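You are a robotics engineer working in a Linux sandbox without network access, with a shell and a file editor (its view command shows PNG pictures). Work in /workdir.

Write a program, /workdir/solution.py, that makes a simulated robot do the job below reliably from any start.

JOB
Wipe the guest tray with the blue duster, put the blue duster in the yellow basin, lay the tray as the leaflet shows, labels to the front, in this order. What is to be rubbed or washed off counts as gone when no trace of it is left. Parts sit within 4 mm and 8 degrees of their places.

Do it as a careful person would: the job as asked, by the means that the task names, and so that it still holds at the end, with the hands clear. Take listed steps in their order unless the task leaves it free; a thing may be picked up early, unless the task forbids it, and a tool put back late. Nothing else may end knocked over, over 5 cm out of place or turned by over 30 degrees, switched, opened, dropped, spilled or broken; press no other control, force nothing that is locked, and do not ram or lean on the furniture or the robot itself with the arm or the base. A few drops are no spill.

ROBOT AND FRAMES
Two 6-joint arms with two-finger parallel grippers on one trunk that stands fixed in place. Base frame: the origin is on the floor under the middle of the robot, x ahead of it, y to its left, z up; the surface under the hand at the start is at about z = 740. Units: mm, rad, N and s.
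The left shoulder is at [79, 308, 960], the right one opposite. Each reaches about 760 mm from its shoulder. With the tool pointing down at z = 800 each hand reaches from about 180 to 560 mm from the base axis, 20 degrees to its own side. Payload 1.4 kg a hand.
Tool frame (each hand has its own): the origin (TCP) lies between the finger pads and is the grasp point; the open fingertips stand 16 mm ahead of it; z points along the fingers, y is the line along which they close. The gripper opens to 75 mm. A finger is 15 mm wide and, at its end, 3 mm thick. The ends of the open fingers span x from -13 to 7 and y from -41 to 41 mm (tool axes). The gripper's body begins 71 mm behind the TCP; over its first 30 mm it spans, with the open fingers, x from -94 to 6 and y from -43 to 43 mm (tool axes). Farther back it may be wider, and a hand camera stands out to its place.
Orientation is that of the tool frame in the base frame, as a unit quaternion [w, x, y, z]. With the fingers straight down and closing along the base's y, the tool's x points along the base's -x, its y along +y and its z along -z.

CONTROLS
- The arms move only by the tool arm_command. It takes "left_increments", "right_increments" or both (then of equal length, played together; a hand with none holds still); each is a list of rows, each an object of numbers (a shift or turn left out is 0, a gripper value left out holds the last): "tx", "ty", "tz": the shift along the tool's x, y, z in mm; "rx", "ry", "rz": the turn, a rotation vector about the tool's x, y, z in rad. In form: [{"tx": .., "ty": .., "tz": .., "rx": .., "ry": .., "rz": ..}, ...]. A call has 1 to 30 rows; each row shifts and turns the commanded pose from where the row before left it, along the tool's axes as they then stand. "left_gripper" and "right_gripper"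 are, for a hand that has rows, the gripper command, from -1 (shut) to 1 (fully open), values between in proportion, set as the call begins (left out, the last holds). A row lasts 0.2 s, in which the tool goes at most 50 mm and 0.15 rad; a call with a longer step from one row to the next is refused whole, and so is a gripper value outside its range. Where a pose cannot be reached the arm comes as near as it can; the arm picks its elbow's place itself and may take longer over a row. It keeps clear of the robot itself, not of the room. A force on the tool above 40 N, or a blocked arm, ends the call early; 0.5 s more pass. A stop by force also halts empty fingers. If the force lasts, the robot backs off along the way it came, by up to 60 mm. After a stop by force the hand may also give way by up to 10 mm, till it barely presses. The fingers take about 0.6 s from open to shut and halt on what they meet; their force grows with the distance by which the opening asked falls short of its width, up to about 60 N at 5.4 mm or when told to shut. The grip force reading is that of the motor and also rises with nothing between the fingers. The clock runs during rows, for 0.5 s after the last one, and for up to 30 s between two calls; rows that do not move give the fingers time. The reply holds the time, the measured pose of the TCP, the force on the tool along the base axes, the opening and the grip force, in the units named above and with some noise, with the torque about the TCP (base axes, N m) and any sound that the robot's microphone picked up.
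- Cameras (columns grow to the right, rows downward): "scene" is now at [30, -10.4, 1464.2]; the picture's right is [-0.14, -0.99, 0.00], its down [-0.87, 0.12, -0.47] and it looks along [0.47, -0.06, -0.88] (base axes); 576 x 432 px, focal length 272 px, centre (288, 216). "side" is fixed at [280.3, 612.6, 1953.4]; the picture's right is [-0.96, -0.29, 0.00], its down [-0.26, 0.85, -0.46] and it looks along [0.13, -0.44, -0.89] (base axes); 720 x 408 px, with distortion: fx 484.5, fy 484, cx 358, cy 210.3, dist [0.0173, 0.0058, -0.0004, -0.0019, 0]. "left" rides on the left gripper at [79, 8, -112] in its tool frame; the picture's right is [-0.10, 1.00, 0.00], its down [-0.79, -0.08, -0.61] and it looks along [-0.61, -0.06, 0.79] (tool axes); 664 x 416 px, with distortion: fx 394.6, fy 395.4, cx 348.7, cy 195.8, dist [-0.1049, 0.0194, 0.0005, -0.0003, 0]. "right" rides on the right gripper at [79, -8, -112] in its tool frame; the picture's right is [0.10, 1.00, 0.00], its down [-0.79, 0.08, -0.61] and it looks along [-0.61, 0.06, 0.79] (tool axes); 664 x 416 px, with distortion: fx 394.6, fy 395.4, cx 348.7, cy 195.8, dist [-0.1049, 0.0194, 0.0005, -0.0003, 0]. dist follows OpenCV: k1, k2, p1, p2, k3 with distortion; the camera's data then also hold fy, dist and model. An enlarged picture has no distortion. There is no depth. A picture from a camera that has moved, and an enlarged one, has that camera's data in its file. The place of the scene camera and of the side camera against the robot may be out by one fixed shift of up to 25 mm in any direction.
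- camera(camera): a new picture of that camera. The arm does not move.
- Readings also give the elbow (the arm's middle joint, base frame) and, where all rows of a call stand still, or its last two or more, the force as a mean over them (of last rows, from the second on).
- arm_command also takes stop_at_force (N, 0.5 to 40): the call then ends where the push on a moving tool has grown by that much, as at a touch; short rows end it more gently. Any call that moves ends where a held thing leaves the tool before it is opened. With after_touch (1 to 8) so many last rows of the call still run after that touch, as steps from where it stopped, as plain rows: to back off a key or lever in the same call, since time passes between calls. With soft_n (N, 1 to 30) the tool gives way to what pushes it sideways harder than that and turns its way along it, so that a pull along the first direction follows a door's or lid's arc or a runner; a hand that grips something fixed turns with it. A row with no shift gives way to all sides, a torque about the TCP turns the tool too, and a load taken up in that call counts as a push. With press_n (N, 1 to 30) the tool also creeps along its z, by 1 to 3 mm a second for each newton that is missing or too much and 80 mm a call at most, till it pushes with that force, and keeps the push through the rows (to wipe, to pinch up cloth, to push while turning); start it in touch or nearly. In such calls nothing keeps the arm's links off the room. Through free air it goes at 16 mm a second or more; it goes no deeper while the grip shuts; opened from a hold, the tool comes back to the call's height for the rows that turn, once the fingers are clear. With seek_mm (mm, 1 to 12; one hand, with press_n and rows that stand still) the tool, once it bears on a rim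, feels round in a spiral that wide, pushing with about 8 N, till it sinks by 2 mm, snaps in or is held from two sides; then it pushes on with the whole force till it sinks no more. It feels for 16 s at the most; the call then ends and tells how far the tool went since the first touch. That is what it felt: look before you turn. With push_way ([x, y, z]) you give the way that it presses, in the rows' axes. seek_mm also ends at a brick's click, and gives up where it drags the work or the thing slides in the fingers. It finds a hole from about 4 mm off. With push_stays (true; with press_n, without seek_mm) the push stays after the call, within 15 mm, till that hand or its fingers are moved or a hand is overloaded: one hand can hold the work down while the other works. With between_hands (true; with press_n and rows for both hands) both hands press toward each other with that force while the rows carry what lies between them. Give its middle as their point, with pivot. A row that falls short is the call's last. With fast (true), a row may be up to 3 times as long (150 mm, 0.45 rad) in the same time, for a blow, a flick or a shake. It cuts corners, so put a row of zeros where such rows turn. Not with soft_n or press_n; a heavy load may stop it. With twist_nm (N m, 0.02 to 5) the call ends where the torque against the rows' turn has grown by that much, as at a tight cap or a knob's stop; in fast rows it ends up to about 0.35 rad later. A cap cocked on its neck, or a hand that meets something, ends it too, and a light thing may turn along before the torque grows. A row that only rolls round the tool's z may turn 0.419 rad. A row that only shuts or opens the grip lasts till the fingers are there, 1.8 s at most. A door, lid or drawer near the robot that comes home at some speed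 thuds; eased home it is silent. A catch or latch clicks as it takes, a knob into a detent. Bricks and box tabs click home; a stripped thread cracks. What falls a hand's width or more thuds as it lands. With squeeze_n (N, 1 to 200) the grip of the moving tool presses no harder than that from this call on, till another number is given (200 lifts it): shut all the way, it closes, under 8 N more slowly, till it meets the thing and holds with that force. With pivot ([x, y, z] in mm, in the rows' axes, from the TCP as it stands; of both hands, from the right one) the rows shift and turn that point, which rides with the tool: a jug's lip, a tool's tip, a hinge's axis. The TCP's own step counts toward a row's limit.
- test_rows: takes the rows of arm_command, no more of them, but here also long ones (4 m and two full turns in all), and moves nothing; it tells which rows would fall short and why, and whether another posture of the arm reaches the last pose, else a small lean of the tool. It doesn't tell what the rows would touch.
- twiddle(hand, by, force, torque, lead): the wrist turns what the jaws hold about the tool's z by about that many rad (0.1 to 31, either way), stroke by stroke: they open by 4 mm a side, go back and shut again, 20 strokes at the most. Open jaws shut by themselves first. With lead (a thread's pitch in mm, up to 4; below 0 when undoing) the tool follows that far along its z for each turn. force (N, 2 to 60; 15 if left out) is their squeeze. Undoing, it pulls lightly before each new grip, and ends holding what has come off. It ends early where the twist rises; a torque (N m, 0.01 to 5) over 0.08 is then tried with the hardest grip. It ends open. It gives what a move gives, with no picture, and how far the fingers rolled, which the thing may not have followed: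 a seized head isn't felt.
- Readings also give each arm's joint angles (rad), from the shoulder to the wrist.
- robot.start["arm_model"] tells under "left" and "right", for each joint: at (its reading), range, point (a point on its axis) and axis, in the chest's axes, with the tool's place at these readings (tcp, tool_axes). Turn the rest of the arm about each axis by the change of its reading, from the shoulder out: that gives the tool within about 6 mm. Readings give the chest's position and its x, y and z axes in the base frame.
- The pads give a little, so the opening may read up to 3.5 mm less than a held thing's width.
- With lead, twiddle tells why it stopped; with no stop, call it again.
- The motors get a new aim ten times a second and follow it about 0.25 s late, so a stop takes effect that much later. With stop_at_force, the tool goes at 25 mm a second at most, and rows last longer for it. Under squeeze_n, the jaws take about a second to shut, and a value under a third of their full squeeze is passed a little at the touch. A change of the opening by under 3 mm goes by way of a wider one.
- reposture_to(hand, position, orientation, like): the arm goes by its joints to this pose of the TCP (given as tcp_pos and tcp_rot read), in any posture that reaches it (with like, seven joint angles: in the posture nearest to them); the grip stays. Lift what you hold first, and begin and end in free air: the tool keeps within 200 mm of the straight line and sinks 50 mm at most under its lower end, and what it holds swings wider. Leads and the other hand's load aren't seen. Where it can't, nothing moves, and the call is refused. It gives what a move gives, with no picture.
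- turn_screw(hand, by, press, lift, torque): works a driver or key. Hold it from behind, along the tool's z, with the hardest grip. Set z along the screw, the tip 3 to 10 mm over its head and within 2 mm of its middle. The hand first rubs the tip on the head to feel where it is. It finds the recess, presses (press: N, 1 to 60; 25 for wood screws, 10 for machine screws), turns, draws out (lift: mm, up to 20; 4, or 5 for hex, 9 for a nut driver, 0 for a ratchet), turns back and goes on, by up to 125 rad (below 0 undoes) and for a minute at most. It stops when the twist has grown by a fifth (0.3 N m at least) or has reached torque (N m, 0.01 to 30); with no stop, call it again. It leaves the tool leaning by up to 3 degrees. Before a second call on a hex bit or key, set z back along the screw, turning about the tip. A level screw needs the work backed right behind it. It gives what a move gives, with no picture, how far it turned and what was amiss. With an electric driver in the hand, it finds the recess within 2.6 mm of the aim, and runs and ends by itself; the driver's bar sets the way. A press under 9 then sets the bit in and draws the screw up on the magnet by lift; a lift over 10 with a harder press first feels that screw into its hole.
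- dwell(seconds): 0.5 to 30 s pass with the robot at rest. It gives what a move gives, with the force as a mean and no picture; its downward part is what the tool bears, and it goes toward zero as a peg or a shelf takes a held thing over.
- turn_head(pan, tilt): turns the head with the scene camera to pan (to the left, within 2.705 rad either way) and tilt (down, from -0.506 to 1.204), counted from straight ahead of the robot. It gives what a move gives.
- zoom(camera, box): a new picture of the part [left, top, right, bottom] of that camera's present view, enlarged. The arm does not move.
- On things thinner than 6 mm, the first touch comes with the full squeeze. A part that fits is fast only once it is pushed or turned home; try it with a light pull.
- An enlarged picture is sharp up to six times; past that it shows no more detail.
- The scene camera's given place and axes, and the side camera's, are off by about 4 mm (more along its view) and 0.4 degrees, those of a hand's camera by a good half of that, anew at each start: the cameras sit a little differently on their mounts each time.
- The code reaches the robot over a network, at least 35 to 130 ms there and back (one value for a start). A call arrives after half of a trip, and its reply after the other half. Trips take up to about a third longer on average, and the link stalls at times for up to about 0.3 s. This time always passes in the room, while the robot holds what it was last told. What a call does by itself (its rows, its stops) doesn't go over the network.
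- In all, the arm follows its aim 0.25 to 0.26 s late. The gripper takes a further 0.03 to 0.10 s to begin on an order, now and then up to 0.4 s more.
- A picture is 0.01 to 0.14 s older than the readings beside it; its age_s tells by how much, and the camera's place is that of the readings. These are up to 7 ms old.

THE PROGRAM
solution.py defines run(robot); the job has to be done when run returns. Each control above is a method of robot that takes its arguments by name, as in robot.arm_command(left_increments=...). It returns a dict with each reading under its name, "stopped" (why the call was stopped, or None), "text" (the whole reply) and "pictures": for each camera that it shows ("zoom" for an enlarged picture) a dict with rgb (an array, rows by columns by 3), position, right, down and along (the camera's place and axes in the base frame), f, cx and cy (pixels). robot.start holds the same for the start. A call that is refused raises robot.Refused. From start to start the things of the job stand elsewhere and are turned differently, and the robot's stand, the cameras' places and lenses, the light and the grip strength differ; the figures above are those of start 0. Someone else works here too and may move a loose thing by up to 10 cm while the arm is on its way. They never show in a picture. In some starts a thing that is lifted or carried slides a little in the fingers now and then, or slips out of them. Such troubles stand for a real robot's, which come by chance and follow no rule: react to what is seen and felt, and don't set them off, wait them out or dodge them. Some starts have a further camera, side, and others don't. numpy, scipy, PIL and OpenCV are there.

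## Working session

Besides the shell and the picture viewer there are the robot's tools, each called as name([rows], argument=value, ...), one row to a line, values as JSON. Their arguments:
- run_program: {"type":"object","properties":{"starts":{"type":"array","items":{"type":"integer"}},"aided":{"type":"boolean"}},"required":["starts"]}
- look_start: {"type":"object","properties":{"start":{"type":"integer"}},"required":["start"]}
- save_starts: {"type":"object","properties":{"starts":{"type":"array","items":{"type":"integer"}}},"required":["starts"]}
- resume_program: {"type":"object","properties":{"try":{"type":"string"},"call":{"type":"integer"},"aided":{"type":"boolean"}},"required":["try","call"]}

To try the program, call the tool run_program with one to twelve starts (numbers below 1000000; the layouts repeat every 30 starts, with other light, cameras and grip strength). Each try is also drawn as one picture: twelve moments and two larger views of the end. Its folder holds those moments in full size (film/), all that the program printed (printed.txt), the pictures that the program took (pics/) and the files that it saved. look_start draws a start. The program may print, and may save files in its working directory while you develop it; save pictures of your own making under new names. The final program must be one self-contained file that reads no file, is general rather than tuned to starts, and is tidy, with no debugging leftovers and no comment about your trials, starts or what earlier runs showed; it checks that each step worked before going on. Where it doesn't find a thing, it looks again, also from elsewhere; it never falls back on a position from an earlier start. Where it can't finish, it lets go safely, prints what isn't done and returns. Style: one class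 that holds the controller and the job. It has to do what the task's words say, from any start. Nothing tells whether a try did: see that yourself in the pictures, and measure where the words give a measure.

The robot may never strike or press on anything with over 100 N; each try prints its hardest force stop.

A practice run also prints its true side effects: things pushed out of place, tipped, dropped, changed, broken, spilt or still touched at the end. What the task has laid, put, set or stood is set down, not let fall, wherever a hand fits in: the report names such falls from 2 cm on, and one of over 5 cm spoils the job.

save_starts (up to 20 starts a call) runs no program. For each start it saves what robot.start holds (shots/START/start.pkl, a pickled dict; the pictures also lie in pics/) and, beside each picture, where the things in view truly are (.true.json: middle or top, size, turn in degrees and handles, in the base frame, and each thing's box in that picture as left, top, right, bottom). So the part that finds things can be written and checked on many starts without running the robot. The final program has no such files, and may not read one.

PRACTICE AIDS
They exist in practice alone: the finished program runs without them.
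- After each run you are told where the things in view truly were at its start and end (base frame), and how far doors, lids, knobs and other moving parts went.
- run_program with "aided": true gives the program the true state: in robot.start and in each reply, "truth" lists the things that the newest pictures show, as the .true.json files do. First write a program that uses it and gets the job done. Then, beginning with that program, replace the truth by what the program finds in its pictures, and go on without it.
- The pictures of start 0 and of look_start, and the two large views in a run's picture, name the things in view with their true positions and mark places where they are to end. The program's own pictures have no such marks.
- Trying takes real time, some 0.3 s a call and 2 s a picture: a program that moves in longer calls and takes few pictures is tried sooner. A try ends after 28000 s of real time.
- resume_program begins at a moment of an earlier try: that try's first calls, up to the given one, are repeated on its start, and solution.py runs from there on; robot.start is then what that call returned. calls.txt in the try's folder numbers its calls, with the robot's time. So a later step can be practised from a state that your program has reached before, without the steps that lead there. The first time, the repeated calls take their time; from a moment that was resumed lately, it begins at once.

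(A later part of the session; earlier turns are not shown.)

```bash
cd /workdir && cat dev/ctl_job.py dev/ctl_wipe.py dev/labels.py
```

```text
    # ------------------------------------------------------------ the job

    def work(self):
        if self.first_survey() and self.basin.T is not None:
            self.wiped = self.wipe()
            if self.duster_in_basin():
                self.lay_tray()

    def finish(self):
        """Empties the hands and takes them clear."""
        for arm in self.arms:
            if self.still_holds(arm):
                self.give_back(arm)
            self.park(arm)

    def left_undone(self):
        if self.tray.T is None:
            return ["everything: the tray was not found"]
        return (["wiping the tray"] * (not self.wiped) + ["putting the duster in the basin"] * (not self.duster_in_basin())
                + [f"laying the {part.name}" for part in self.parts if not self.in_place(part, 1.6)])


def run(robot):
    job = GuestTray(robot)
    try:
        job.work()
    except robot.Refused as refusal:
        print("Stopped early, as a call was refused:", refusal)
    job.finish()
    undone = job.left_undone()
    print("Not done: " + ", ".join(undone) if undone else "Done: tray wiped, duster in the basin, tray laid.")

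    # ------------------------------------------------------------ wiping

    def move_duster(self, arm, targets):
        """Lays the duster, which the arm holds, down at one of these poses."""
        move = best_place(arm, DUSTER, self.in_hand(arm), targets, self.obstacles(), False)
        if move:
            move.release = 55.0
            self.put(move)

    def fetch_duster(self, arm):
        """Gets the duster into this hand, by way of the tray if only the other arm reaches it."""
        other = self.arms[arm is self.arms[0]]
        for _ in range(8):
            if self.disturbed or self.missing([self.duster]):
                self.survey()
            if arm.held:
                return True
            if other.held:
                spots = apply(self.tray.T, level_grid(((-90, 91), (-45, 46)), 15, TRAY.floor).reshape(-1, 3))
                spot = spots[np.maximum(radius_from(arm, spots), radius_from(other, spots)).argmin()]
                self.move_duster(other, flat(*spot, heading(self.tray.T) + np.arange(24) * np.pi / 12))
                self.disturbed = True
                continue
            for hand in (arm, other) if self.duster.T is not None else ():
                picks = pick_options(hand, self.duster, self.obstacles(self.duster))
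                if picks.costs.min(initial=np.inf) < (3 if hand is arm else np.inf):
                    spins = np.abs(readings_for(hand, picks.tools)[:, 5])
                    self.take(self.duster, move_with(hand, picks, np.argmin(picks.costs + 0.2 * spins)))
                    break
        return False

    def rub(self, arm, patch, R):
        """Rubs over a patch of the tray with the duster, and tells whether that went through."""
        def tools(corners, press):
            return pose(R, apply(self.tray.T, np.c_[corners, np.full(len(corners), RUB_LEVEL - press)]))

        corners = strokes(patch)
        if not self.travel(arm, readings_for(arm, tools(corners, -28)[0])):
            self.still_holds(arm)
            return False
        view = self.look(arm)
        if view.clarity.get("tray", 1.0) < 0.4 or np.linalg.norm(view.agreement.step[:3]) > 6:
            self.rise(arm)
            before = self.tray.T
            self.survey()
            if np.linalg.norm(between(before, self.tray.T)[:3]) > 3:
                return False
            self.travel(arm, readings_for(arm, tools(corners, -28)[0]))
        poses = np.vstack([tools(corners[:1], -28), tools(corners, RUB_PRESS)])
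        legs = [reachable_part(arm, tool_line(a, b, 10.0, 0.1)) for a, b in zip(poses, poses[1:])]
        finished = self.follow(arm, legs, 120.0, free=False)
        return self.still_holds(arm) and finished

    def rub_all(self, patches):
        """Shares the patches out between the arms; the one nearer to the basin begins."""
        for patch in patches:
            corners = np.array([[x, y, RUB_LEVEL] for x in np.linspace(patch.low[0], patch.high[0], 4)
                                for y in np.linspace(patch.low[1], patch.high[1], 4)])
            patch.plans = [plan_rub(arm, apply(self.tray.T, corners), self.obstacles(self.duster)) for arm in self.arms]
        first = int(nearest(self.arms, self.basin.T[:3, 3]) is self.arms[1])
        for patch in patches:
            patch.hand = first if patch.plans[first].cost < patch.plans[1 - first].cost + 0.7 else 1 - first
        for patch in sorted(patches, key=lambda patch: patch.hand != first):
            arm, plan = self.arms[patch.hand], patch.plans[patch.hand]
            for _ in range(3 if np.isfinite(plan.cost) else 0):
                if self.fetch_duster(arm) and self.rub(arm, patch, plan.R):
                    break

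    def duster_in_basin(self):
        if self.duster.T is None or self.basin.T is None or any(arm.held is self.duster for arm in self.arms):
            return False
        return (np.abs(apply(inv(self.basin.T), self.duster.T[:3, 3])[:2]) < 25).all()

    def stow_duster(self):
        """Puts the duster in the basin, and tells whether the head sees it there."""
        for _ in range(5):
            arm = self.basin.T is not None and nearest(self.arms, self.basin.T[:3, 3])
            if arm and self.fetch_duster(arm) and self.basin.T is not None:
                self.move_duster(arm, self.basin.T @ flat(0, 0, BASIN.floor, np.arange(4) * np.pi / 2))
            self.survey()
            if self.duster_in_basin():
                return True
        return False

    def marks(self):
        view = self.overview(apply(self.tray.T, TRAY.skin[:, :3]))
        return find_marks(view, self.tray, self.obstacles())

    def wipe(self):
        """Wipes the whole floor of the tray, then whatever still shows, and puts the duster away."""
        marks = self.marks()
        patches = [patch_around(np.array([x, y]), np.array([48.0, 46.0]), 1)
                   for x, y in ((90, -40), (90, 40), (0, 40), (0, -40), (-90, -40), (-90, 40))]
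        patches += patches_for(marks[marks[:, 2] > 0.25])
        for _ in range(5):
            self.rub_all(patches)
            if not self.stow_duster():
                return False
            patches = patches_for(self.marks())
            if not patches:
                return True
        return False


# ---------------------------------------------------------------- labels
# A labelled thing keeps a score for each way in which its label may sit: the first row for even
# turns about its z, the second for the same with the thing upside down.

LABEL_LINES = (([51, 52, 53, 54], 0.72), ([31, 32, 33], 0.37))
LABEL_TINTS = {"yellow": (-0.255, 0.8), "white": (-0.015, 0.043), "green": (0.41, 0.066), "pink": (-0.246, 0.0)}


def label_angles(thing):
    return np.arange(thing.label.shape[1]) * 2 * np.pi / thing.label.shape[1]


def overturned(shape):
    return pose(ON_HEAD, (0, 0, 2 * shape.middle[2]))


def seen_surface(view, thing, T, points, normals, screens):
    """Logarithms of the colours on a grid of surface points, and how squarely each is seen."""
    world = apply(T, points.reshape(-1, 3))
    pixels, eye = project(view, world)[0], view.T[:3, 3]
    facing = dot(normals.reshape(-1, 3) @ T[:3, :3].T, unit(eye - world))
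    shown = (facing > 0.18) & in_frame(view, pixels)
    if shown.any():
        shown[shown] = unobstructed(eye, world[shown], np.full(shown.sum(), id(thing)), screens)
    grid = points.shape[:2]
    return np.log(sample(view.rgb, pixels.reshape(grid + (2,))) + 4), (facing * shown).reshape(grid)


def wrapper_scores(view, thing, screens, in_row=False):
    """Scores for the turns of a bottle's label, by its ends or, seen from the front, by its lines.

    In the row of its neighbours, where its turn is roughly known, only the lines can be trusted.
    """
    angles, heights = label_angles(thing), np.r_[20:26, 31:56, 61:68]
    normals = np.broadcast_to(-rz(angles)[:, :, 1], (len(heights), len(angles), 3))
    logs, facing = seen_surface(view, thing, thing.T, 17.5 * normals + heights[:, None, None] * UP, normals, screens)
    ahead = normals[0] @ unit(apply(inv(thing.T), view.T[:3, 3]) * [1, 1, 0])
    apart = np.abs(wrap(angles - angles[:, None]))

    def contrast(image, rows, others):
        """By column: how much higher the image is in some rows than in others, and a weight."""
        a, b = ((facing > 0) & np.isin(heights, chosen)[:, None] for chosen in (rows, others))
        step = (image * a).sum(0) / (a.sum(0) + 1e-6) - (image * b).sum(0) / (b.sum(0) + 1e-6)
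        return step, np.clip(1.5 * ahead - 0.4, 0, 1) * (a.sum(0) > min(len(rows) - 1, 8)) * (b.sum(0) > 2)

    tint = np.array(LABEL_TINTS[thing.colour])
    pale, weights = contrast((logs[..., [0, 2]] - logs[..., 1:2]) @ tint / (tint @ tint), np.r_[31:56], np.r_[20:26, 61:68])
    scores = (apart < np.radians(70.5)) @ (weights * np.clip(3 * pale - 1.5, -1, 1))
    frontal = weights.sum() > 30 and pale @ weights > 0.8 * weights.sum()
    if in_row:
        scores, frontal = 0 * scores, ahead[thing.label[0].argmax()] > 0.8
    for rows, half_angle in LABEL_LINES if frontal else ():
        ink, shown = contrast(-logs.mean(-1), rows, [35, 36, 37, 45, 46])
        if (shown > 0).sum() > 55:
            ink = gaussian_filter1d(ink * (shown > 0), 1.5, mode="wrap")
            low, high = np.percentile(ink[shown > 0.2], [8, 85 - 25 * half_angle])
            scores += (apart < half_angle) @ (shown * np.clip((2 * ink - low - high) / (high - low + 0.01), -1, 1))
    return np.array([scores, np.zeros(len(angles))])


def print_score(view, thing, T, screens):
    """How well the picture shows the print of a carton or the soap, were the thing turned to T."""
    face = thing.shape.face
    points = level_grid(np.c_[-face.half, face.half], 0.5, 0)
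    logs, facing = seen_surface(view, thing, T @ face.frame, points, np.broadcast_to(UP, points.shape), screens)
    shown = cv2.erode(np.float32(facing > 0), np.ones((5, 5)))
    if shown.mean() < 0.3:
        return 0.0

    def detail(image):
        blurred = [cv2.GaussianBlur(np.float32(image * shown), (0, 0), size) / (cv2.GaussianBlur(shown, (0, 0), size) + 1e-4)
                   for size in (1.2, 6)]
        return (blurred[0] - blurred[1]) * shown

    ink = sum((points[..., 0] > x0) & (points[..., 0] < x1) & (points[..., 1] > y0) & (points[..., 1] < y1)
              for x0, x1, y0, y1 in face.boxes) * (-1 if thing.colour == "white" and thing.shape is not SOAP else 1)
    seen, wanted = np.pad(detail(logs.mean(-1)), 4), detail(ink)
    match = cv2.matchTemplate(seen, wanted, cv2.TM_CCORR).max() / np.linalg.norm(wanted)
    likeness = match / np.sqrt((seen ** 2).sum() + 0.004 ** 2 * shown.sum())
    return 40 * (likeness - 0.3) * shown.mean() * min(2.5 * facing.max(), 1)


def read_label(view, thing, screens, in_row=False):
    """Adds what the picture shows of a thing's label to what is known, the older counting less."""
    if thing.shape is BOTTLE:
        scores = wrapper_scores(view, thing, screens, in_row)
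    elif thing.shape.face:
        scores = np.array([[print_score(view, thing, thing.T @ flip @ pose(rz(angle)), screens)
                            for angle in label_angles(thing)] for flip in (np.eye(4), overturned(thing.shape))])
    else:
        return
    thing.label = scores + thing.label * (1 - min(np.ptp(scores) / 40, 0.3))


def settle_label(thing):
    """Turns the pose of a standing box upside down if its label says so."""
    if thing.shape.face and thing.label[1].max() > thing.label[0].max() + 3:
        thing.T, thing.label = thing.T @ overturned(thing.shape), thing.label[::-1].copy()


def label_guess(thing):
    """The likeliest turn of the label about the thing's z, and its spread."""
    weights = np.exp(thing.label[0] - thing.label[0].max())
    mean = weights @ np.exp(1j * label_angles(thing)) / weights.sum()
    return np.angle(mean), np.sqrt(max(2 - 2 * abs(mean), 0))


def label_known(thing):
    return thing.label is None or label_guess(thing)[1] < (0.09 if thing.shape is BOTTLE else 0.4)


def loosen_label(thing):
    """Allows for a bottle having rolled a little between the fingers."""
    if thing.shape is BOTTLE and label_known(thing):
        thing.label[0] = -0.5 * (wrap(label_angles(thing) - label_guess(thing)[0]) / 0.075) ** 2


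def label_turns(thing):
    """The turns from its home pose in which a thing would be as the leaflet shows, for all that is known."""
    if thing.label is not None and label_guess(thing)[1] < 1.0:
        return np.array([-label_guess(thing)[0]])
    return np.arange(thing.shape.turns) * 2 * np.pi / thing.shape.turns


def label_outlooks(thing):
    """Places, counted from a thing, from which a camera would learn most about its label."""
    if thing.shape is BOTTLE:
        ways = -rz(label_guess(thing)[0] + np.array([-1.1, 1.1]))[:, :, 1]
    else:
        ways = np.outer([-1, 1], thing.shape.face.frame[:3, 2])
    return 170 * (ways @ thing.T[:3, :3].T + UP)


def forget(thing):
    """Gives up a thing's pose, and with it what was known of its label."""
    thing.last, thing.T = thing.T, None
    thing.label = np.zeros((2, 180)) if thing.shape is BOTTLE else np.zeros((2, 2)) if thing.shape.face else None
```

```bash
cd /workdir && cat dev/plan.py
```

```text
# ---------------------------------------------------------------- planning

PAD = np.array([-3.0, 0.0, 8.0])
LENS_AXIS = np.array([-0.61, 0.0, 0.79])
PARKED = np.array([2.35, 0.3, 1.6, 1.24, 0.0, 0.0])
TUCKED = np.array([1.9, -0.1, 1.8, 1.44, 0.0, 0.0])
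CLEAR_HEIGHT = TABLE + 125
REGRASP_COST = 3.0

# The way of a thing's leading corner into a close-fitting place: how far it is short of its side of
# the place, the share of the play that it takes up there, its depth, and the share of the lean.
ENTRY = ((5, 0, -5, 1), (3, 0, 0, 1), (0, 0.8, 4.5, 1), (0, 0.8, 9, 0.9), (0, 0.8, 13, 0.4), (0, 0, 17, 0))


def clearance(points, radii, obstacles):
    """The least gap between each set of spheres and the obstacles, up to 40 mm."""
    gaps = np.full(points.shape[:-1], 40.0)
    radii = np.broadcast_to(radii, gaps.shape)
    for thing in obstacles:
        offset = points - middle_of(thing)
        near = np.einsum("...i,...i", offset, offset) < (thing.shape.radius + radii + 40) ** 2
        for body in thing.shape.solids if near.any() else ():
            gaps[near] = np.minimum(gaps[near], distance(points[near], body, thing.T) - radii[near])
    return gaps.min(-1)


def grasps(thing):
    """Ways to take a thing: poses of the tool, widths between the pads, and costs."""
    tools, widths, costs = [], [], []
    for place in thing.shape.pinches:
        ways = rz(np.pi * (np.arange(24) / 12 if place.axis is None else np.array([0.5, 1.5]) - place.axis / 2))
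        R = ways[:, None] @ ry(np.radians(np.arange(0, 360, 5)))
        poses = thing.T @ pose(R, (ways @ place.point)[:, None] - R @ PAD).reshape(-1, 4, 4)
        tools.append(poses[(poses[:, 2, 2] < -0.42) & (np.abs(poses[:, 2, 1]) < 0.12)])
        widths += [place.width] * len(tools[-1])
        costs += [place.cost] * len(tools[-1])
    return np.vstack(tools), np.array(widths), np.array(costs)


def strained(arm, tools, widths, costs):
    """Grasps near these that are askew, and their poses once the thing has yielded to the fingers."""
    rng = np.random.default_rng(0)
    nearer = shifted(tools, 0.16 * towards(arm, tools[:, :3, 3]))
    promise = (tools[:, 2, 2] < -0.5) * (joint_room(readings_for(arm, nearer)) > 0) + 1e-3
    chosen = rng.choice(len(tools), 40000, p=promise / promise.sum())
    pitch, yaw, skew, high = rng.uniform(-1, 1, (4, len(chosen)))
    tools, yaw, skew, high = tools[chosen], 0.45 * yaw ** 3, 0.5 * skew ** 5, 8 * high ** 2
    places = apply(tools, PAD) + high[:, None] * UP
    square = tools[:, :3, :3] @ ry(0.045 * pitch)
    askew = rz(yaw) @ Rotation.from_rotvec(np.cross(tools[:, :3, 1], UP) * skew[:, None]).as_matrix() @ square
    costs = costs[chosen] + 1 + 6 * np.abs(yaw) + 10 * np.abs(skew) + high / 6
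    return pose(askew, places - askew @ PAD), pose(square, places - square @ PAD), widths[chosen], costs


def reach_costs(arm, tools, rise, least=0.02):
    """How awkward these poses are for the arm, which also has to get that far above them."""
    room = np.minimum(*(joint_room(readings_for(arm, shifted(tools, z * UP))) for z in (0, rise)))
    tilt = np.arccos(np.clip(-tools[:, 2, 2], -1, 1))
    costs = 1.5 * tilt ** 2 + 1.5 * np.clip(1 - room / 0.25, 0, 1) ** 2
    return np.where((room > least) & (tilt < 1.17 - least), costs, np.inf)


def room_costs(arm, tools, widths, margins, obstacles, thing, ample=14.0, least=1.0):
    """How tight it is for the open hand around a thing at these poses, and the openings that suit.

    The margins rise; an opening suits only if the fingers can pass through all narrower ones.
    """
    q, costs, openings, blocked = readings_for(arm, tools), [], [], False
    for margin, cost in margins:
        opening = np.minimum(widths + margin, FULL_OPENING)
        points, radii = arm_spheres(arm.side, q, tools, opening)
        gap = clearance(points, radii, obstacles)
        over_table = points[..., 2] - radii - TABLE
        blocked |= (gap < least) | (over_table.min(1) < least + 0.5) | (clearance(points, radii, thing) < 0.5)
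        body = np.minimum(gap, over_table[:, radii > 8].min(1))
        cost = cost + 2.0 * np.clip(1 - body / ample, 0, 1) ** 2 + 0.7 * np.maximum(4 - body, 0)
        costs.append(np.where(blocked, np.inf, cost))
        openings.append(opening)
    best = np.argmin(costs, 0), np.arange(len(tools))
    return np.array(costs)[best], np.array(openings)[best]


def sight_costs(arm, tools, point, obstacles):
    """What it costs at these poses that something stands between the hand's camera and a point."""
    rays = apply(tools, arm.mount[:3, 3]) - point
    return 1.5 * (clearance(point + np.linspace(0.15, 0.7, 8)[:, None] * rays[:, None], 0.0, obstacles) < 3)


def hover_height(T, shape, obstacles):
    """How far above the pose T a thing is safely clear of all low things next to that place."""
    points = apply(T, shape.skin[:, :3])
    tops = [top_of(other.shape, other.T) for other in obstacles
            if other is not PLATE and other.shape is not LEAFLET and clearance(points, 0.0, [other]) < 20]
    return max(tops + [points[:, 2].min()]) - points[:, 2].min() + 18


def pick_options(arm, thing, obstacles, askew=False):
    """The best grasps, square or askew, that this arm can take a thing with."""
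    tools, widths, costs = grasps(thing)
    square = tools
    if askew and len(tools):
        tools, square, widths, costs = strained(arm, tools, widths, costs)
    tips = apply(tools, hand_points(widths + 8)[:, HAND_SPHERES[:, 2] > 0])[..., 2].min(1) - 1.5
    rise = np.maximum(lowest(thing.shape, thing.T) + np.where(widths < 10, 7.0, 3.5) - tips, 0)
    tools, square = shifted(tools, rise[:, None] * UP), shifted(square, rise[:, None] * UP)
    costs = np.where(rise < 10, costs + rise / 6, np.inf)
    costs += reach_costs(arm, tools, 40.0)
    order = np.argsort(costs)[:np.isfinite(costs).sum()]
    openings, itself = np.zeros(len(costs)), [] if thing.shape is DUSTER else [thing]
    for batch in np.array_split(order, len(order) // 500 + 1)[:6]:
        tight, openings[batch] = room_costs(arm, tools[batch], widths[batch], ((8, 2), (14, 0.5), (24, 0)),
                                            obstacles, itself)
        costs[batch] += tight
        chosen = np.flatnonzero(np.isfinite(costs) & (openings > 0))
        if len(chosen) > 150:
            break
    return Record(tools=tools[chosen], grips=inv(square[chosen]) @ thing.T, widths=widths[chosen],
                  openings=openings[chosen], costs=costs[chosen], leeway=0.0)


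def move_with(arm, picks, k, **more):
    return Record(arm=arm, tool=picks.tools[k], grip=picks.grips[k], width=picks.widths[k],
                  opening=picks.openings[k], **more)


def best_place(arm, shape, picks, targets, obstacles, final):
    """The cheapest of these grasps and target poses, or nothing; a grasp once taken gets more leeway.

    A final place needs a good view. Where the fingers have no room, the thing is let go a little above.
    """
    drops = np.array([2.5, 5.5, 8.5, 11.5] if final and (shape is SOAP or picks.leeway) else [2.5 * final])
    pick, target, drop = (k.ravel() for k in np.indices((len(picks.costs), len(targets), len(drops))))
    tools = shifted(targets[target] @ inv(picks.grips)[pick], drops[drop, None] * UP)
    grazing = np.clip(0.55 + tools[:, 2, :3] @ LENS_AXIS, 0, 1)
    if final:
        grazing = 25 * np.clip(0.66 + tools[:, 2, :3] @ LENS_AXIS, 0, 1) if shape.lead else 5 * grazing
    costs = picks.costs[pick] + grazing + drop * (1.5 if shape.lead else 0.4)
    costs += reach_costs(arm, tools, hover_height(targets[0], shape, obstacles), 0.03 - 0.04 * picks.leeway)
    order = np.argsort(costs)[:np.isfinite(costs).sum()]
    best = None
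    for batch in np.array_split(order, len(order) // 120 + 1)[:16]:
        if not len(batch) or best and best.cost < costs[batch[0]] + 0.3:
            break
        tight, openings = room_costs(arm, tools[batch], picks.widths[pick[batch]], ((6, 0.6), (12, 0.2), (20, 0)),
                                     obstacles, [], least=1.5 - 3 * picks.leeway)
        if final and shape.lead:
            tight += sight_costs(arm, tools[batch], targets[0, :3, 3] + 35 * UP, obstacles)
        k = np.argmin(costs[batch] + tight)
        if costs[batch[k]] + tight[k] < (best.cost if best else np.inf):
            best = move_with(arm, picks, pick[batch[k]], cost=costs[batch[k]] + tight[k], release=openings[k],
                             target=targets[target[batch[k]]], drop=drops[drop[batch[k]]],
                             kind="lay" if final else "set aside")
    return best


def entry(lead, side, depth):
    """The poses, counted from its seat, that take a thing into a place of this depth by one side."""
    corner, way, lean = lead.corner * side[:3], lead.way * side[:3], lead.lean * side[:3] * side[3]
    return np.array([twist(np.r_[(taken * lead.play - short) * side[3] * way + max(depth - deep, 2.5) * UP,
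                                 share * np.cross(UP, lean)], corner) for short, taken, deep, share in ENTRY])


def entries(arm, target, depth, obstacles):
    """The entries that the arm can make with what it holds, the easiest first."""
    found = []
    for side in ((x, y, 0, scale) for x in (-1, 1) for y in (-1, 1) for scale in (1, 0.6, 0.1)):
        poses = entry(arm.held.shape.lead, np.array(side), depth)
        tools = target @ poses @ inv(arm.grip)
        cost = reach_costs(arm, tools, 0.0, -0.03).max() + 6 * (1 - side[3])
        if np.isfinite(cost):
            gap = clearance(*arm_spheres(arm.side, readings_for(arm, tools), tools, arm.gap), obstacles).min()
            found.append((cost + max(6 - gap, 0) / 2, poses))
    return [poses for _, poses in sorted(found, key=lambda option: option[0])]


def cheapest(moves):
    return min((move for move in moves if move), key=lambda move: move.cost, default=None)


def towards(arm, places):
    """The level way from these places to an arm's shoulder."""
    return ([60, 300 * arm.side, 0] - places) * [1, 1, 0]


def radius_from(arm, places):
    return np.linalg.norm(towards(arm, places), axis=-1)


def nearest(arms, place):
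    return min(arms, key=lambda arm: radius_from(arm, place))


def places_within(region, margin, step):
    """Places on the table that lie within a convex region, grown by a margin."""
    places = level_grid(SEARCH_AREA, step, TABLE).reshape(-1, 3)
    return places[(places[:, :2] @ region[:, :2].T + region[:, 2] < margin).all(1)]


def free_spots(giver, taker, shape, obstacles, region):
    """Roomy places on the table or the tray where one arm can leave a thing for another, or itself."""
    places = places_within(region, -10, 15)
    around = np.r_[[[0, 0, 12]], 25 * rz(np.arange(8) * np.pi / 4)[:, :, 0] + 30 * UP,
                   70 * rz(np.arange(8) * np.pi / 4)[:, :, 0] + 60 * UP]
    costs = sum(np.clip(1 - clearance(places[:, None] + point, 0.0, obstacles) / 30, 0, 1) for point in around) / 2
    for arm, far in ((giver, 450), (taker, 400)):
        costs += (np.maximum(radius_from(arm, places) - far, 0) + np.maximum(260 - radius_from(arm, places), 0)) / 80
    spots = []
    while len(spots) < 8 and np.isfinite(costs.min()):
        place = places[costs.argmin()]
        costs[np.linalg.norm(places - place, axis=1) < 20 + shape.radius / 3] = np.inf
        spots.append(np.r_[place[:2], support_level(place, obstacles)])
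    return spots


def stages_at(spot, shape, rest, obstacles):
    """The poses in which a thing can lie at a spot in this way, well apart from all else."""
    poses = flat(*spot, np.arange(24) * np.pi / 12) @ rest
    points = apply(poses, shape.skin[:, :3])
    points[..., 2] = np.maximum(points[..., 2], TABLE + 16)
    return poses[clearance(points, 0.0, obstacles) > 10]


def plan_lay(options, shape, targets, obstacles):
    return cheapest(best_place(arm, shape, picks, targets, obstacles, True) for arm, picks in options)


def onward_cost(arms, spot, staged, targets, obstacles):
    """What it costs to lay a thing from where it is staged; failing that, how far it is from upright."""
    options = [(arm, pick_options(arm, staged, obstacles)) for arm in arms]
    move = plan_lay(options, staged.shape, targets, obstacles)
    if move:
        return move.cost
    better = [stages_at(spot, staged.shape, rest, obstacles) for rest in staged.shape.rests
              if rest[2, 2] > staged.T[2, 2] + 0.5]
    righting = cheapest(best_place(arm, staged.shape, picks, stages, obstacles, False)
                        for arm, picks in options for stages in better if len(stages))
    return 65 - 40 * staged.T[2, 2] + (min(righting.cost, 20) if righting else 25)


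def plan_aside(arms, giver, picks, thing, targets, obstacles, region, rival=np.inf):
    """A move that sets a thing down where it can be taken anew and laid, if that beats the rival.

    A thing that has tumbled may need several such moves, each of which leaves it better placed.
    """
    spots = free_spots(giver, nearest(arms, targets[0, :3, 3]), thing.shape, obstacles, region)
    best = None
    for rest in (rest for rest in thing.shape.rests if rest[2, 2] > thing.T[2, 2] - 0.5):
        budget = 14 if rival > 20 or upright(rest) else 0
        for spot in spots:
            stages = stages_at(spot, thing.shape, rest, obstacles)
            for _ in range(4 if upright(rest) else 8):
                move = len(stages) and budget and best_place(giver, thing.shape, picks, stages, obstacles, False)
                if not move or move.cost + REGRASP_COST + 1 > rival:
                    break
                staged = Record(shape=thing.shape, T=move.target)
                move.cost += REGRASP_COST + onward_cost(arms, spot, staged, targets, obstacles)
                if move.cost < rival:
                    best, rival = move, move.cost
                stages, budget = stages[np.linalg.norm(stages - move.target, axis=(1, 2)) > 0.6], budget - 1
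    return best


def plan_move(arms, thing, targets, obstacles, region, ready=True):
    """The next move of a standing thing towards one of the targets; if it is not ready for them, aside."""
    for askew in (False, True):
        options = [(arm, pick_options(arm, thing, obstacles, askew)) for arm in arms]
        giver, picks = min(options, key=lambda option: option[1].costs.min(initial=np.inf))
        easiest = picks.costs.min(initial=np.inf)
        if easiest > 5 and not askew and (move := plan_hook(nearest(arms, middle_of(thing)), thing, obstacles)):
            return move
        direct = plan_lay(options, thing.shape, targets, obstacles) if ready and not askew else None
        rival = direct.cost if direct else np.inf
        if rival < easiest + REGRASP_COST + 1:
            return direct
        if len(picks.costs):
            return plan_aside(arms, giver, picks, thing, targets, obstacles, region, rival) or direct
    return None


def free_ways(arm, thing, obstacles):
    """The ways in which a low thing that is far from the arm can slide nearer, the best first."""
    if top_of(thing.shape, thing.T) > TABLE + 42 or radius_from(arm, middle_of(thing)) < 530:
        return []
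    inward = unit(towards(arm, middle_of(thing)))
    ways = [length * rz(angle) @ inward for length in (90, 50) for angle in (0, -0.4, 0.4, -0.8, 0.8)]
    skin, shares = apply(thing.T, thing.shape.skin[:, :3]) + 3 * UP, np.linspace(0.15, 1, 6)[:, None, None]
    return [way for way in ways if clearance(skin + shares * way, 0.0, obstacles).min() > 8]


def plan_hook(arm, thing, obstacles, load=None):
    """A move that reaches behind or into a thing and drags it nearer, with the shut fingers or a load."""
    end = hand_points(0.0)[HAND_SPHERES[:, 2] > -15] if load is None else apply(load.grip, load.shape.skin[::2, :3])
    tilts, spins = (np.arange(0.2, 0.95, 0.12), np.arange(-1.6, 1.7, 0.8)) if load is None else (np.arange(0.5, 1.15, 0.08), [0])
    for way in free_ways(arm, thing, obstacles):
        moves = []
        for R in (rz(np.arctan2(-way[1], -way[0])) @ ry(np.pi - tilt) @ rz(spin) for tilt in tilts for spin in spins):
            points = end @ R.T
            places = np.r_[middle_of(thing)[:2], TABLE + 9] - points[points[:, 2].argmin()] - np.outer(range(0, 120, 5), unit(way))
            place = places[np.argmax(clearance(places[:, None] + points, 2.0, [thing]) > 0)]
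            tools = pose(R, place + np.linspace(0, 1, 5)[:, None] * way)
            cost = reach_costs(arm, tools, 30.0).max()
            if np.isfinite(cost) and clearance(apply(tools, end), 0.0, obstacles).min() > 8:
                cost += room_costs(arm, tools, np.full(5, load.width if load else 0.0), ((0, 0),), obstacles, [], least=3.0)[0].max()
                moves += [Record(arm=arm, tool=tools[0], way=way, cost=cost, kind="hook")] * int(np.isfinite(cost))
        if moves:
            return cheapest(moves)
    return None


def plan_borrow(arm, thing, helper, obstacles):
    """A move that takes a long part in such a way that the arm can hook a far thing with it."""
    picks = pick_options(arm, helper, obstacles + [thing])
    for k in np.argsort(picks.costs + apply(picks.grips, [0, 0, 0])[:, 2] / -20)[:24:2]:
        if plan_hook(arm, thing, obstacles, Record(shape=helper.shape, grip=picks.grips[k], width=picks.widths[k])):
            return move_with(arm, picks, k, kind="borrow")
    return None


def plan_nudge(arms, thing, targets, obstacles):
    """A move that slides a holder, with what sits in it, to the target that is nearest to it."""
    target = min(targets, key=lambda T: np.linalg.norm(between(thing.T, T)[3:]))
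    move = plan_lay([(arm, pick_options(arm, thing, obstacles)) for arm in arms], thing.shape, target[None], obstacles)
    if move:
        move.kind = "nudge"
    return move


def viewpoint(arm, point, obstacles, tool=None, outlooks=(380 * UP,)):
    """Readings at which the hand is above all things and its camera sees a point, or nothing.

    They are near to those of a tool pose, if that is given; else the camera is near to an outlook,
    which is counted from the point.
    """
    swing = np.arctan2(point[1] - 300 * arm.side, point[0] - 60)
    R = [rz(swing + turn) @ ry(np.pi - tilt) for tilt in (-0.3, 0, 0.3, 0.6) for turn in np.arange(-2, 2.1, 0.5)]
    if tool is not None:
        R += [rot(share * np.cross(tool[:3, 2], -UP) + turn * UP) @ tool[:3, :3]
              for share in (0, 0.3, 0.6, 1.0) for turn in (0, -0.4, 0.4, -0.9, 0.9)]
    R = np.array(R)
    seen = arm.mount[:3, 3] + np.outer([190, 230, 270, 310, 350, 400, 460], [-0.39, 0.0, 0.92])
    tools = pose(R[:, None], point - np.einsum("rij,dj->rdi", R, seen)).reshape(-1, 4, 4)
    q = readings_for(arm, tools)
    tools, q = tools[joint_room(q) > 0.04], q[joint_room(q) > 0.04]
    if not len(q):
        return None
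    if tool is None:
        costs = np.linalg.norm(apply(tools, arm.mount[:3, 3])[:, None] - point - outlooks, axis=-1).min(1) / 60
    else:
        costs = (np.linalg.norm(np.nan_to_num(q - readings_for(arm, tool)), axis=1)
                 + np.linalg.norm(tools[:, :3, 3] - point, axis=1) / 100)
    points, radii = arm_spheres(arm.side, q, tools, arm.gap)
    costs += 4 * np.maximum(0.8 - q[:, 2], 0) + np.maximum(CLEAR_HEIGHT - (points[..., 2] - radii).min(1), 0) / 8
    return q[np.argmin(costs + np.maximum(20 - clearance(points, radii, obstacles), 0))]


def plan_rub(arm, places, obstacles):
    """The cheapest turn of the tool in which the shut hand can pass over all these places."""
    swing = np.arctan2(places[:, 1].mean() - 300 * arm.side, places[:, 0].mean() - 60)
    best = Record(cost=np.inf)
    for tilt in np.arange(-0.3, 0.95, 0.15):
        for spin in np.arange(-1.6, 1.7, 0.4):
            tools = pose(rz(swing) @ ry(np.pi - tilt) @ rz(spin), places)
            cost = reach_costs(arm, tools, 30.0).max() + 0.1 * abs(spin)
            if cost < best.cost:
                cost += room_costs(arm, tools, np.full(len(tools), 10.0), ((0, 0),), obstacles, [], 28.0)[0].max()
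                best = min(best, Record(cost=cost, R=tools[0, :3, :3]), key=lambda option: option.cost)
    return best


def moving_spheres(arm, q):
    """The spheres of an arm at these readings, with what it holds."""
    tool = true_tool(arm, q)
    points, radii = arm_spheres(arm.side, q, tool, arm.gap)
    if arm.held is None:
        return points, radii
    skin = apply(arm.grip, arm.held.shape.skin[::2, :3])
    return np.concatenate([points, apply(tool, skin)], -2), np.r_[radii, np.ones(len(skin))]


def underside(arm, q):
    points, radii = moving_spheres(arm, q)
    return (points[..., 2] - radii).min(-1)


def reachable_part(arm, tools, least_elbow=JOINT_LOW[2] - 0.03):
    """The readings for a run of poses, as far as the arm can follow it."""
    path = readings_for(arm, tools, least_elbow)
    return path[np.cumsum(joint_room(path + [0, 0, 0.1, 0, 0, 0]) < 0) == 0]


def raised(arm, path, level=CLEAR_HEIGHT):
    """The path with the arm lifted at the shoulder wherever the hand or its load is below the level."""
    path = path.copy()
    for _ in range(3):
        lever = radius_from(arm, true_tool(arm, path)[:, :3, 3])
        path[:, 1] -= np.maximum(level - underside(arm, path), 0) / np.maximum(lever, 200)
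    return path


def ascent(arm, q, level=CLEAR_HEIGHT):
    """A path from these readings as straight up as can be, until hand and load are above the level."""
    tool = true_tool(arm, q)
    height = max(level - underside(arm, q), 0)
    upward = tool_line(tool, shifted(tool, height * UP), 10.0, 0.1)
    path = np.vstack([q, reachable_part(arm, upward, np.clip(q[2], JOINT_LOW[2], 0.7))])
    return np.vstack([path, raised(arm, path[-1:], level)])


def route(arm, start, goal, obstacles):
    """A path of readings that goes up, over all low things and round the tall ones, and down."""
    up, down = ascent(arm, start), ascent(arm, goal)[::-1]
    start, goal = up[-1], down[0]
    ends = clearance(*moving_spheres(arm, np.array([start, goal])), obstacles).min()
    first, last = (np.r_[q[0], TUCKED[1:5], q[5]] for q in (start, goal))
    paths, gaps = [], []
    for stops in ([], [(start + last) / 2], [(first + goal) / 2], [first], [last], [first, last]):
        stops = [start] + stops + [goal]
        paths.append(raised(arm, np.vstack([joint_line(a, b, int(np.abs(b - a).max() / 0.05) + 1)
                                            for a, b in zip(stops, stops[1:])])))
        gaps.append(clearance(*moving_spheres(arm, paths[-1]), obstacles).min())
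        if gaps[-1] > min(25, ends - 2):
            break
    return up, paths[np.argmax(gaps)], down


def paced(side, path, speed):
    """The path, after its first point, in steps of one row each that start and end gently."""
    tools = tool_pose(side, path)
    turns = Rotation.from_matrix(tools[1:, :3, :3] @ np.swapaxes(tools[:-1, :3, :3], 1, 2)).magnitude()
    lengths = np.max([np.linalg.norm(np.diff(tools[:, :3, 3], axis=0), axis=1), 330 * turns,
                      330 * np.abs(np.diff(path, axis=0)).max(1)], axis=0)
    gone = np.r_[0, np.cumsum(lengths + 1e-6)]
    count = int(gone[-1] / (0.2 * speed) + 1.8)
    steps = np.minimum(np.minimum(np.arange(count), np.arange(count)[::-1]) + 1, 2)
    marks = gone[-1] * np.cumsum(steps) / steps.sum()
    return np.array([np.interp(marks, gone, column) for column in path.T]).T


def aims_for(arm, path):
    """What to command so that the soft joints follow a path: each that moves is led by its friction."""
    anchor, way, aims = arm.q, np.zeros(6), []
    for q in path:
        moves = np.abs(q - anchor) > 0.0015
        way, anchor = np.where(moves, np.sign(q - anchor), way), np.where(moves, q, anchor)
        aims.append(anchor + arm.sag + way * (FRICTION + BACKLASH) + np.abs(way) * arm.play)
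    return np.clip(aims, JOINT_LOW - 0.03, JOINT_HIGH + 0.03), way
```

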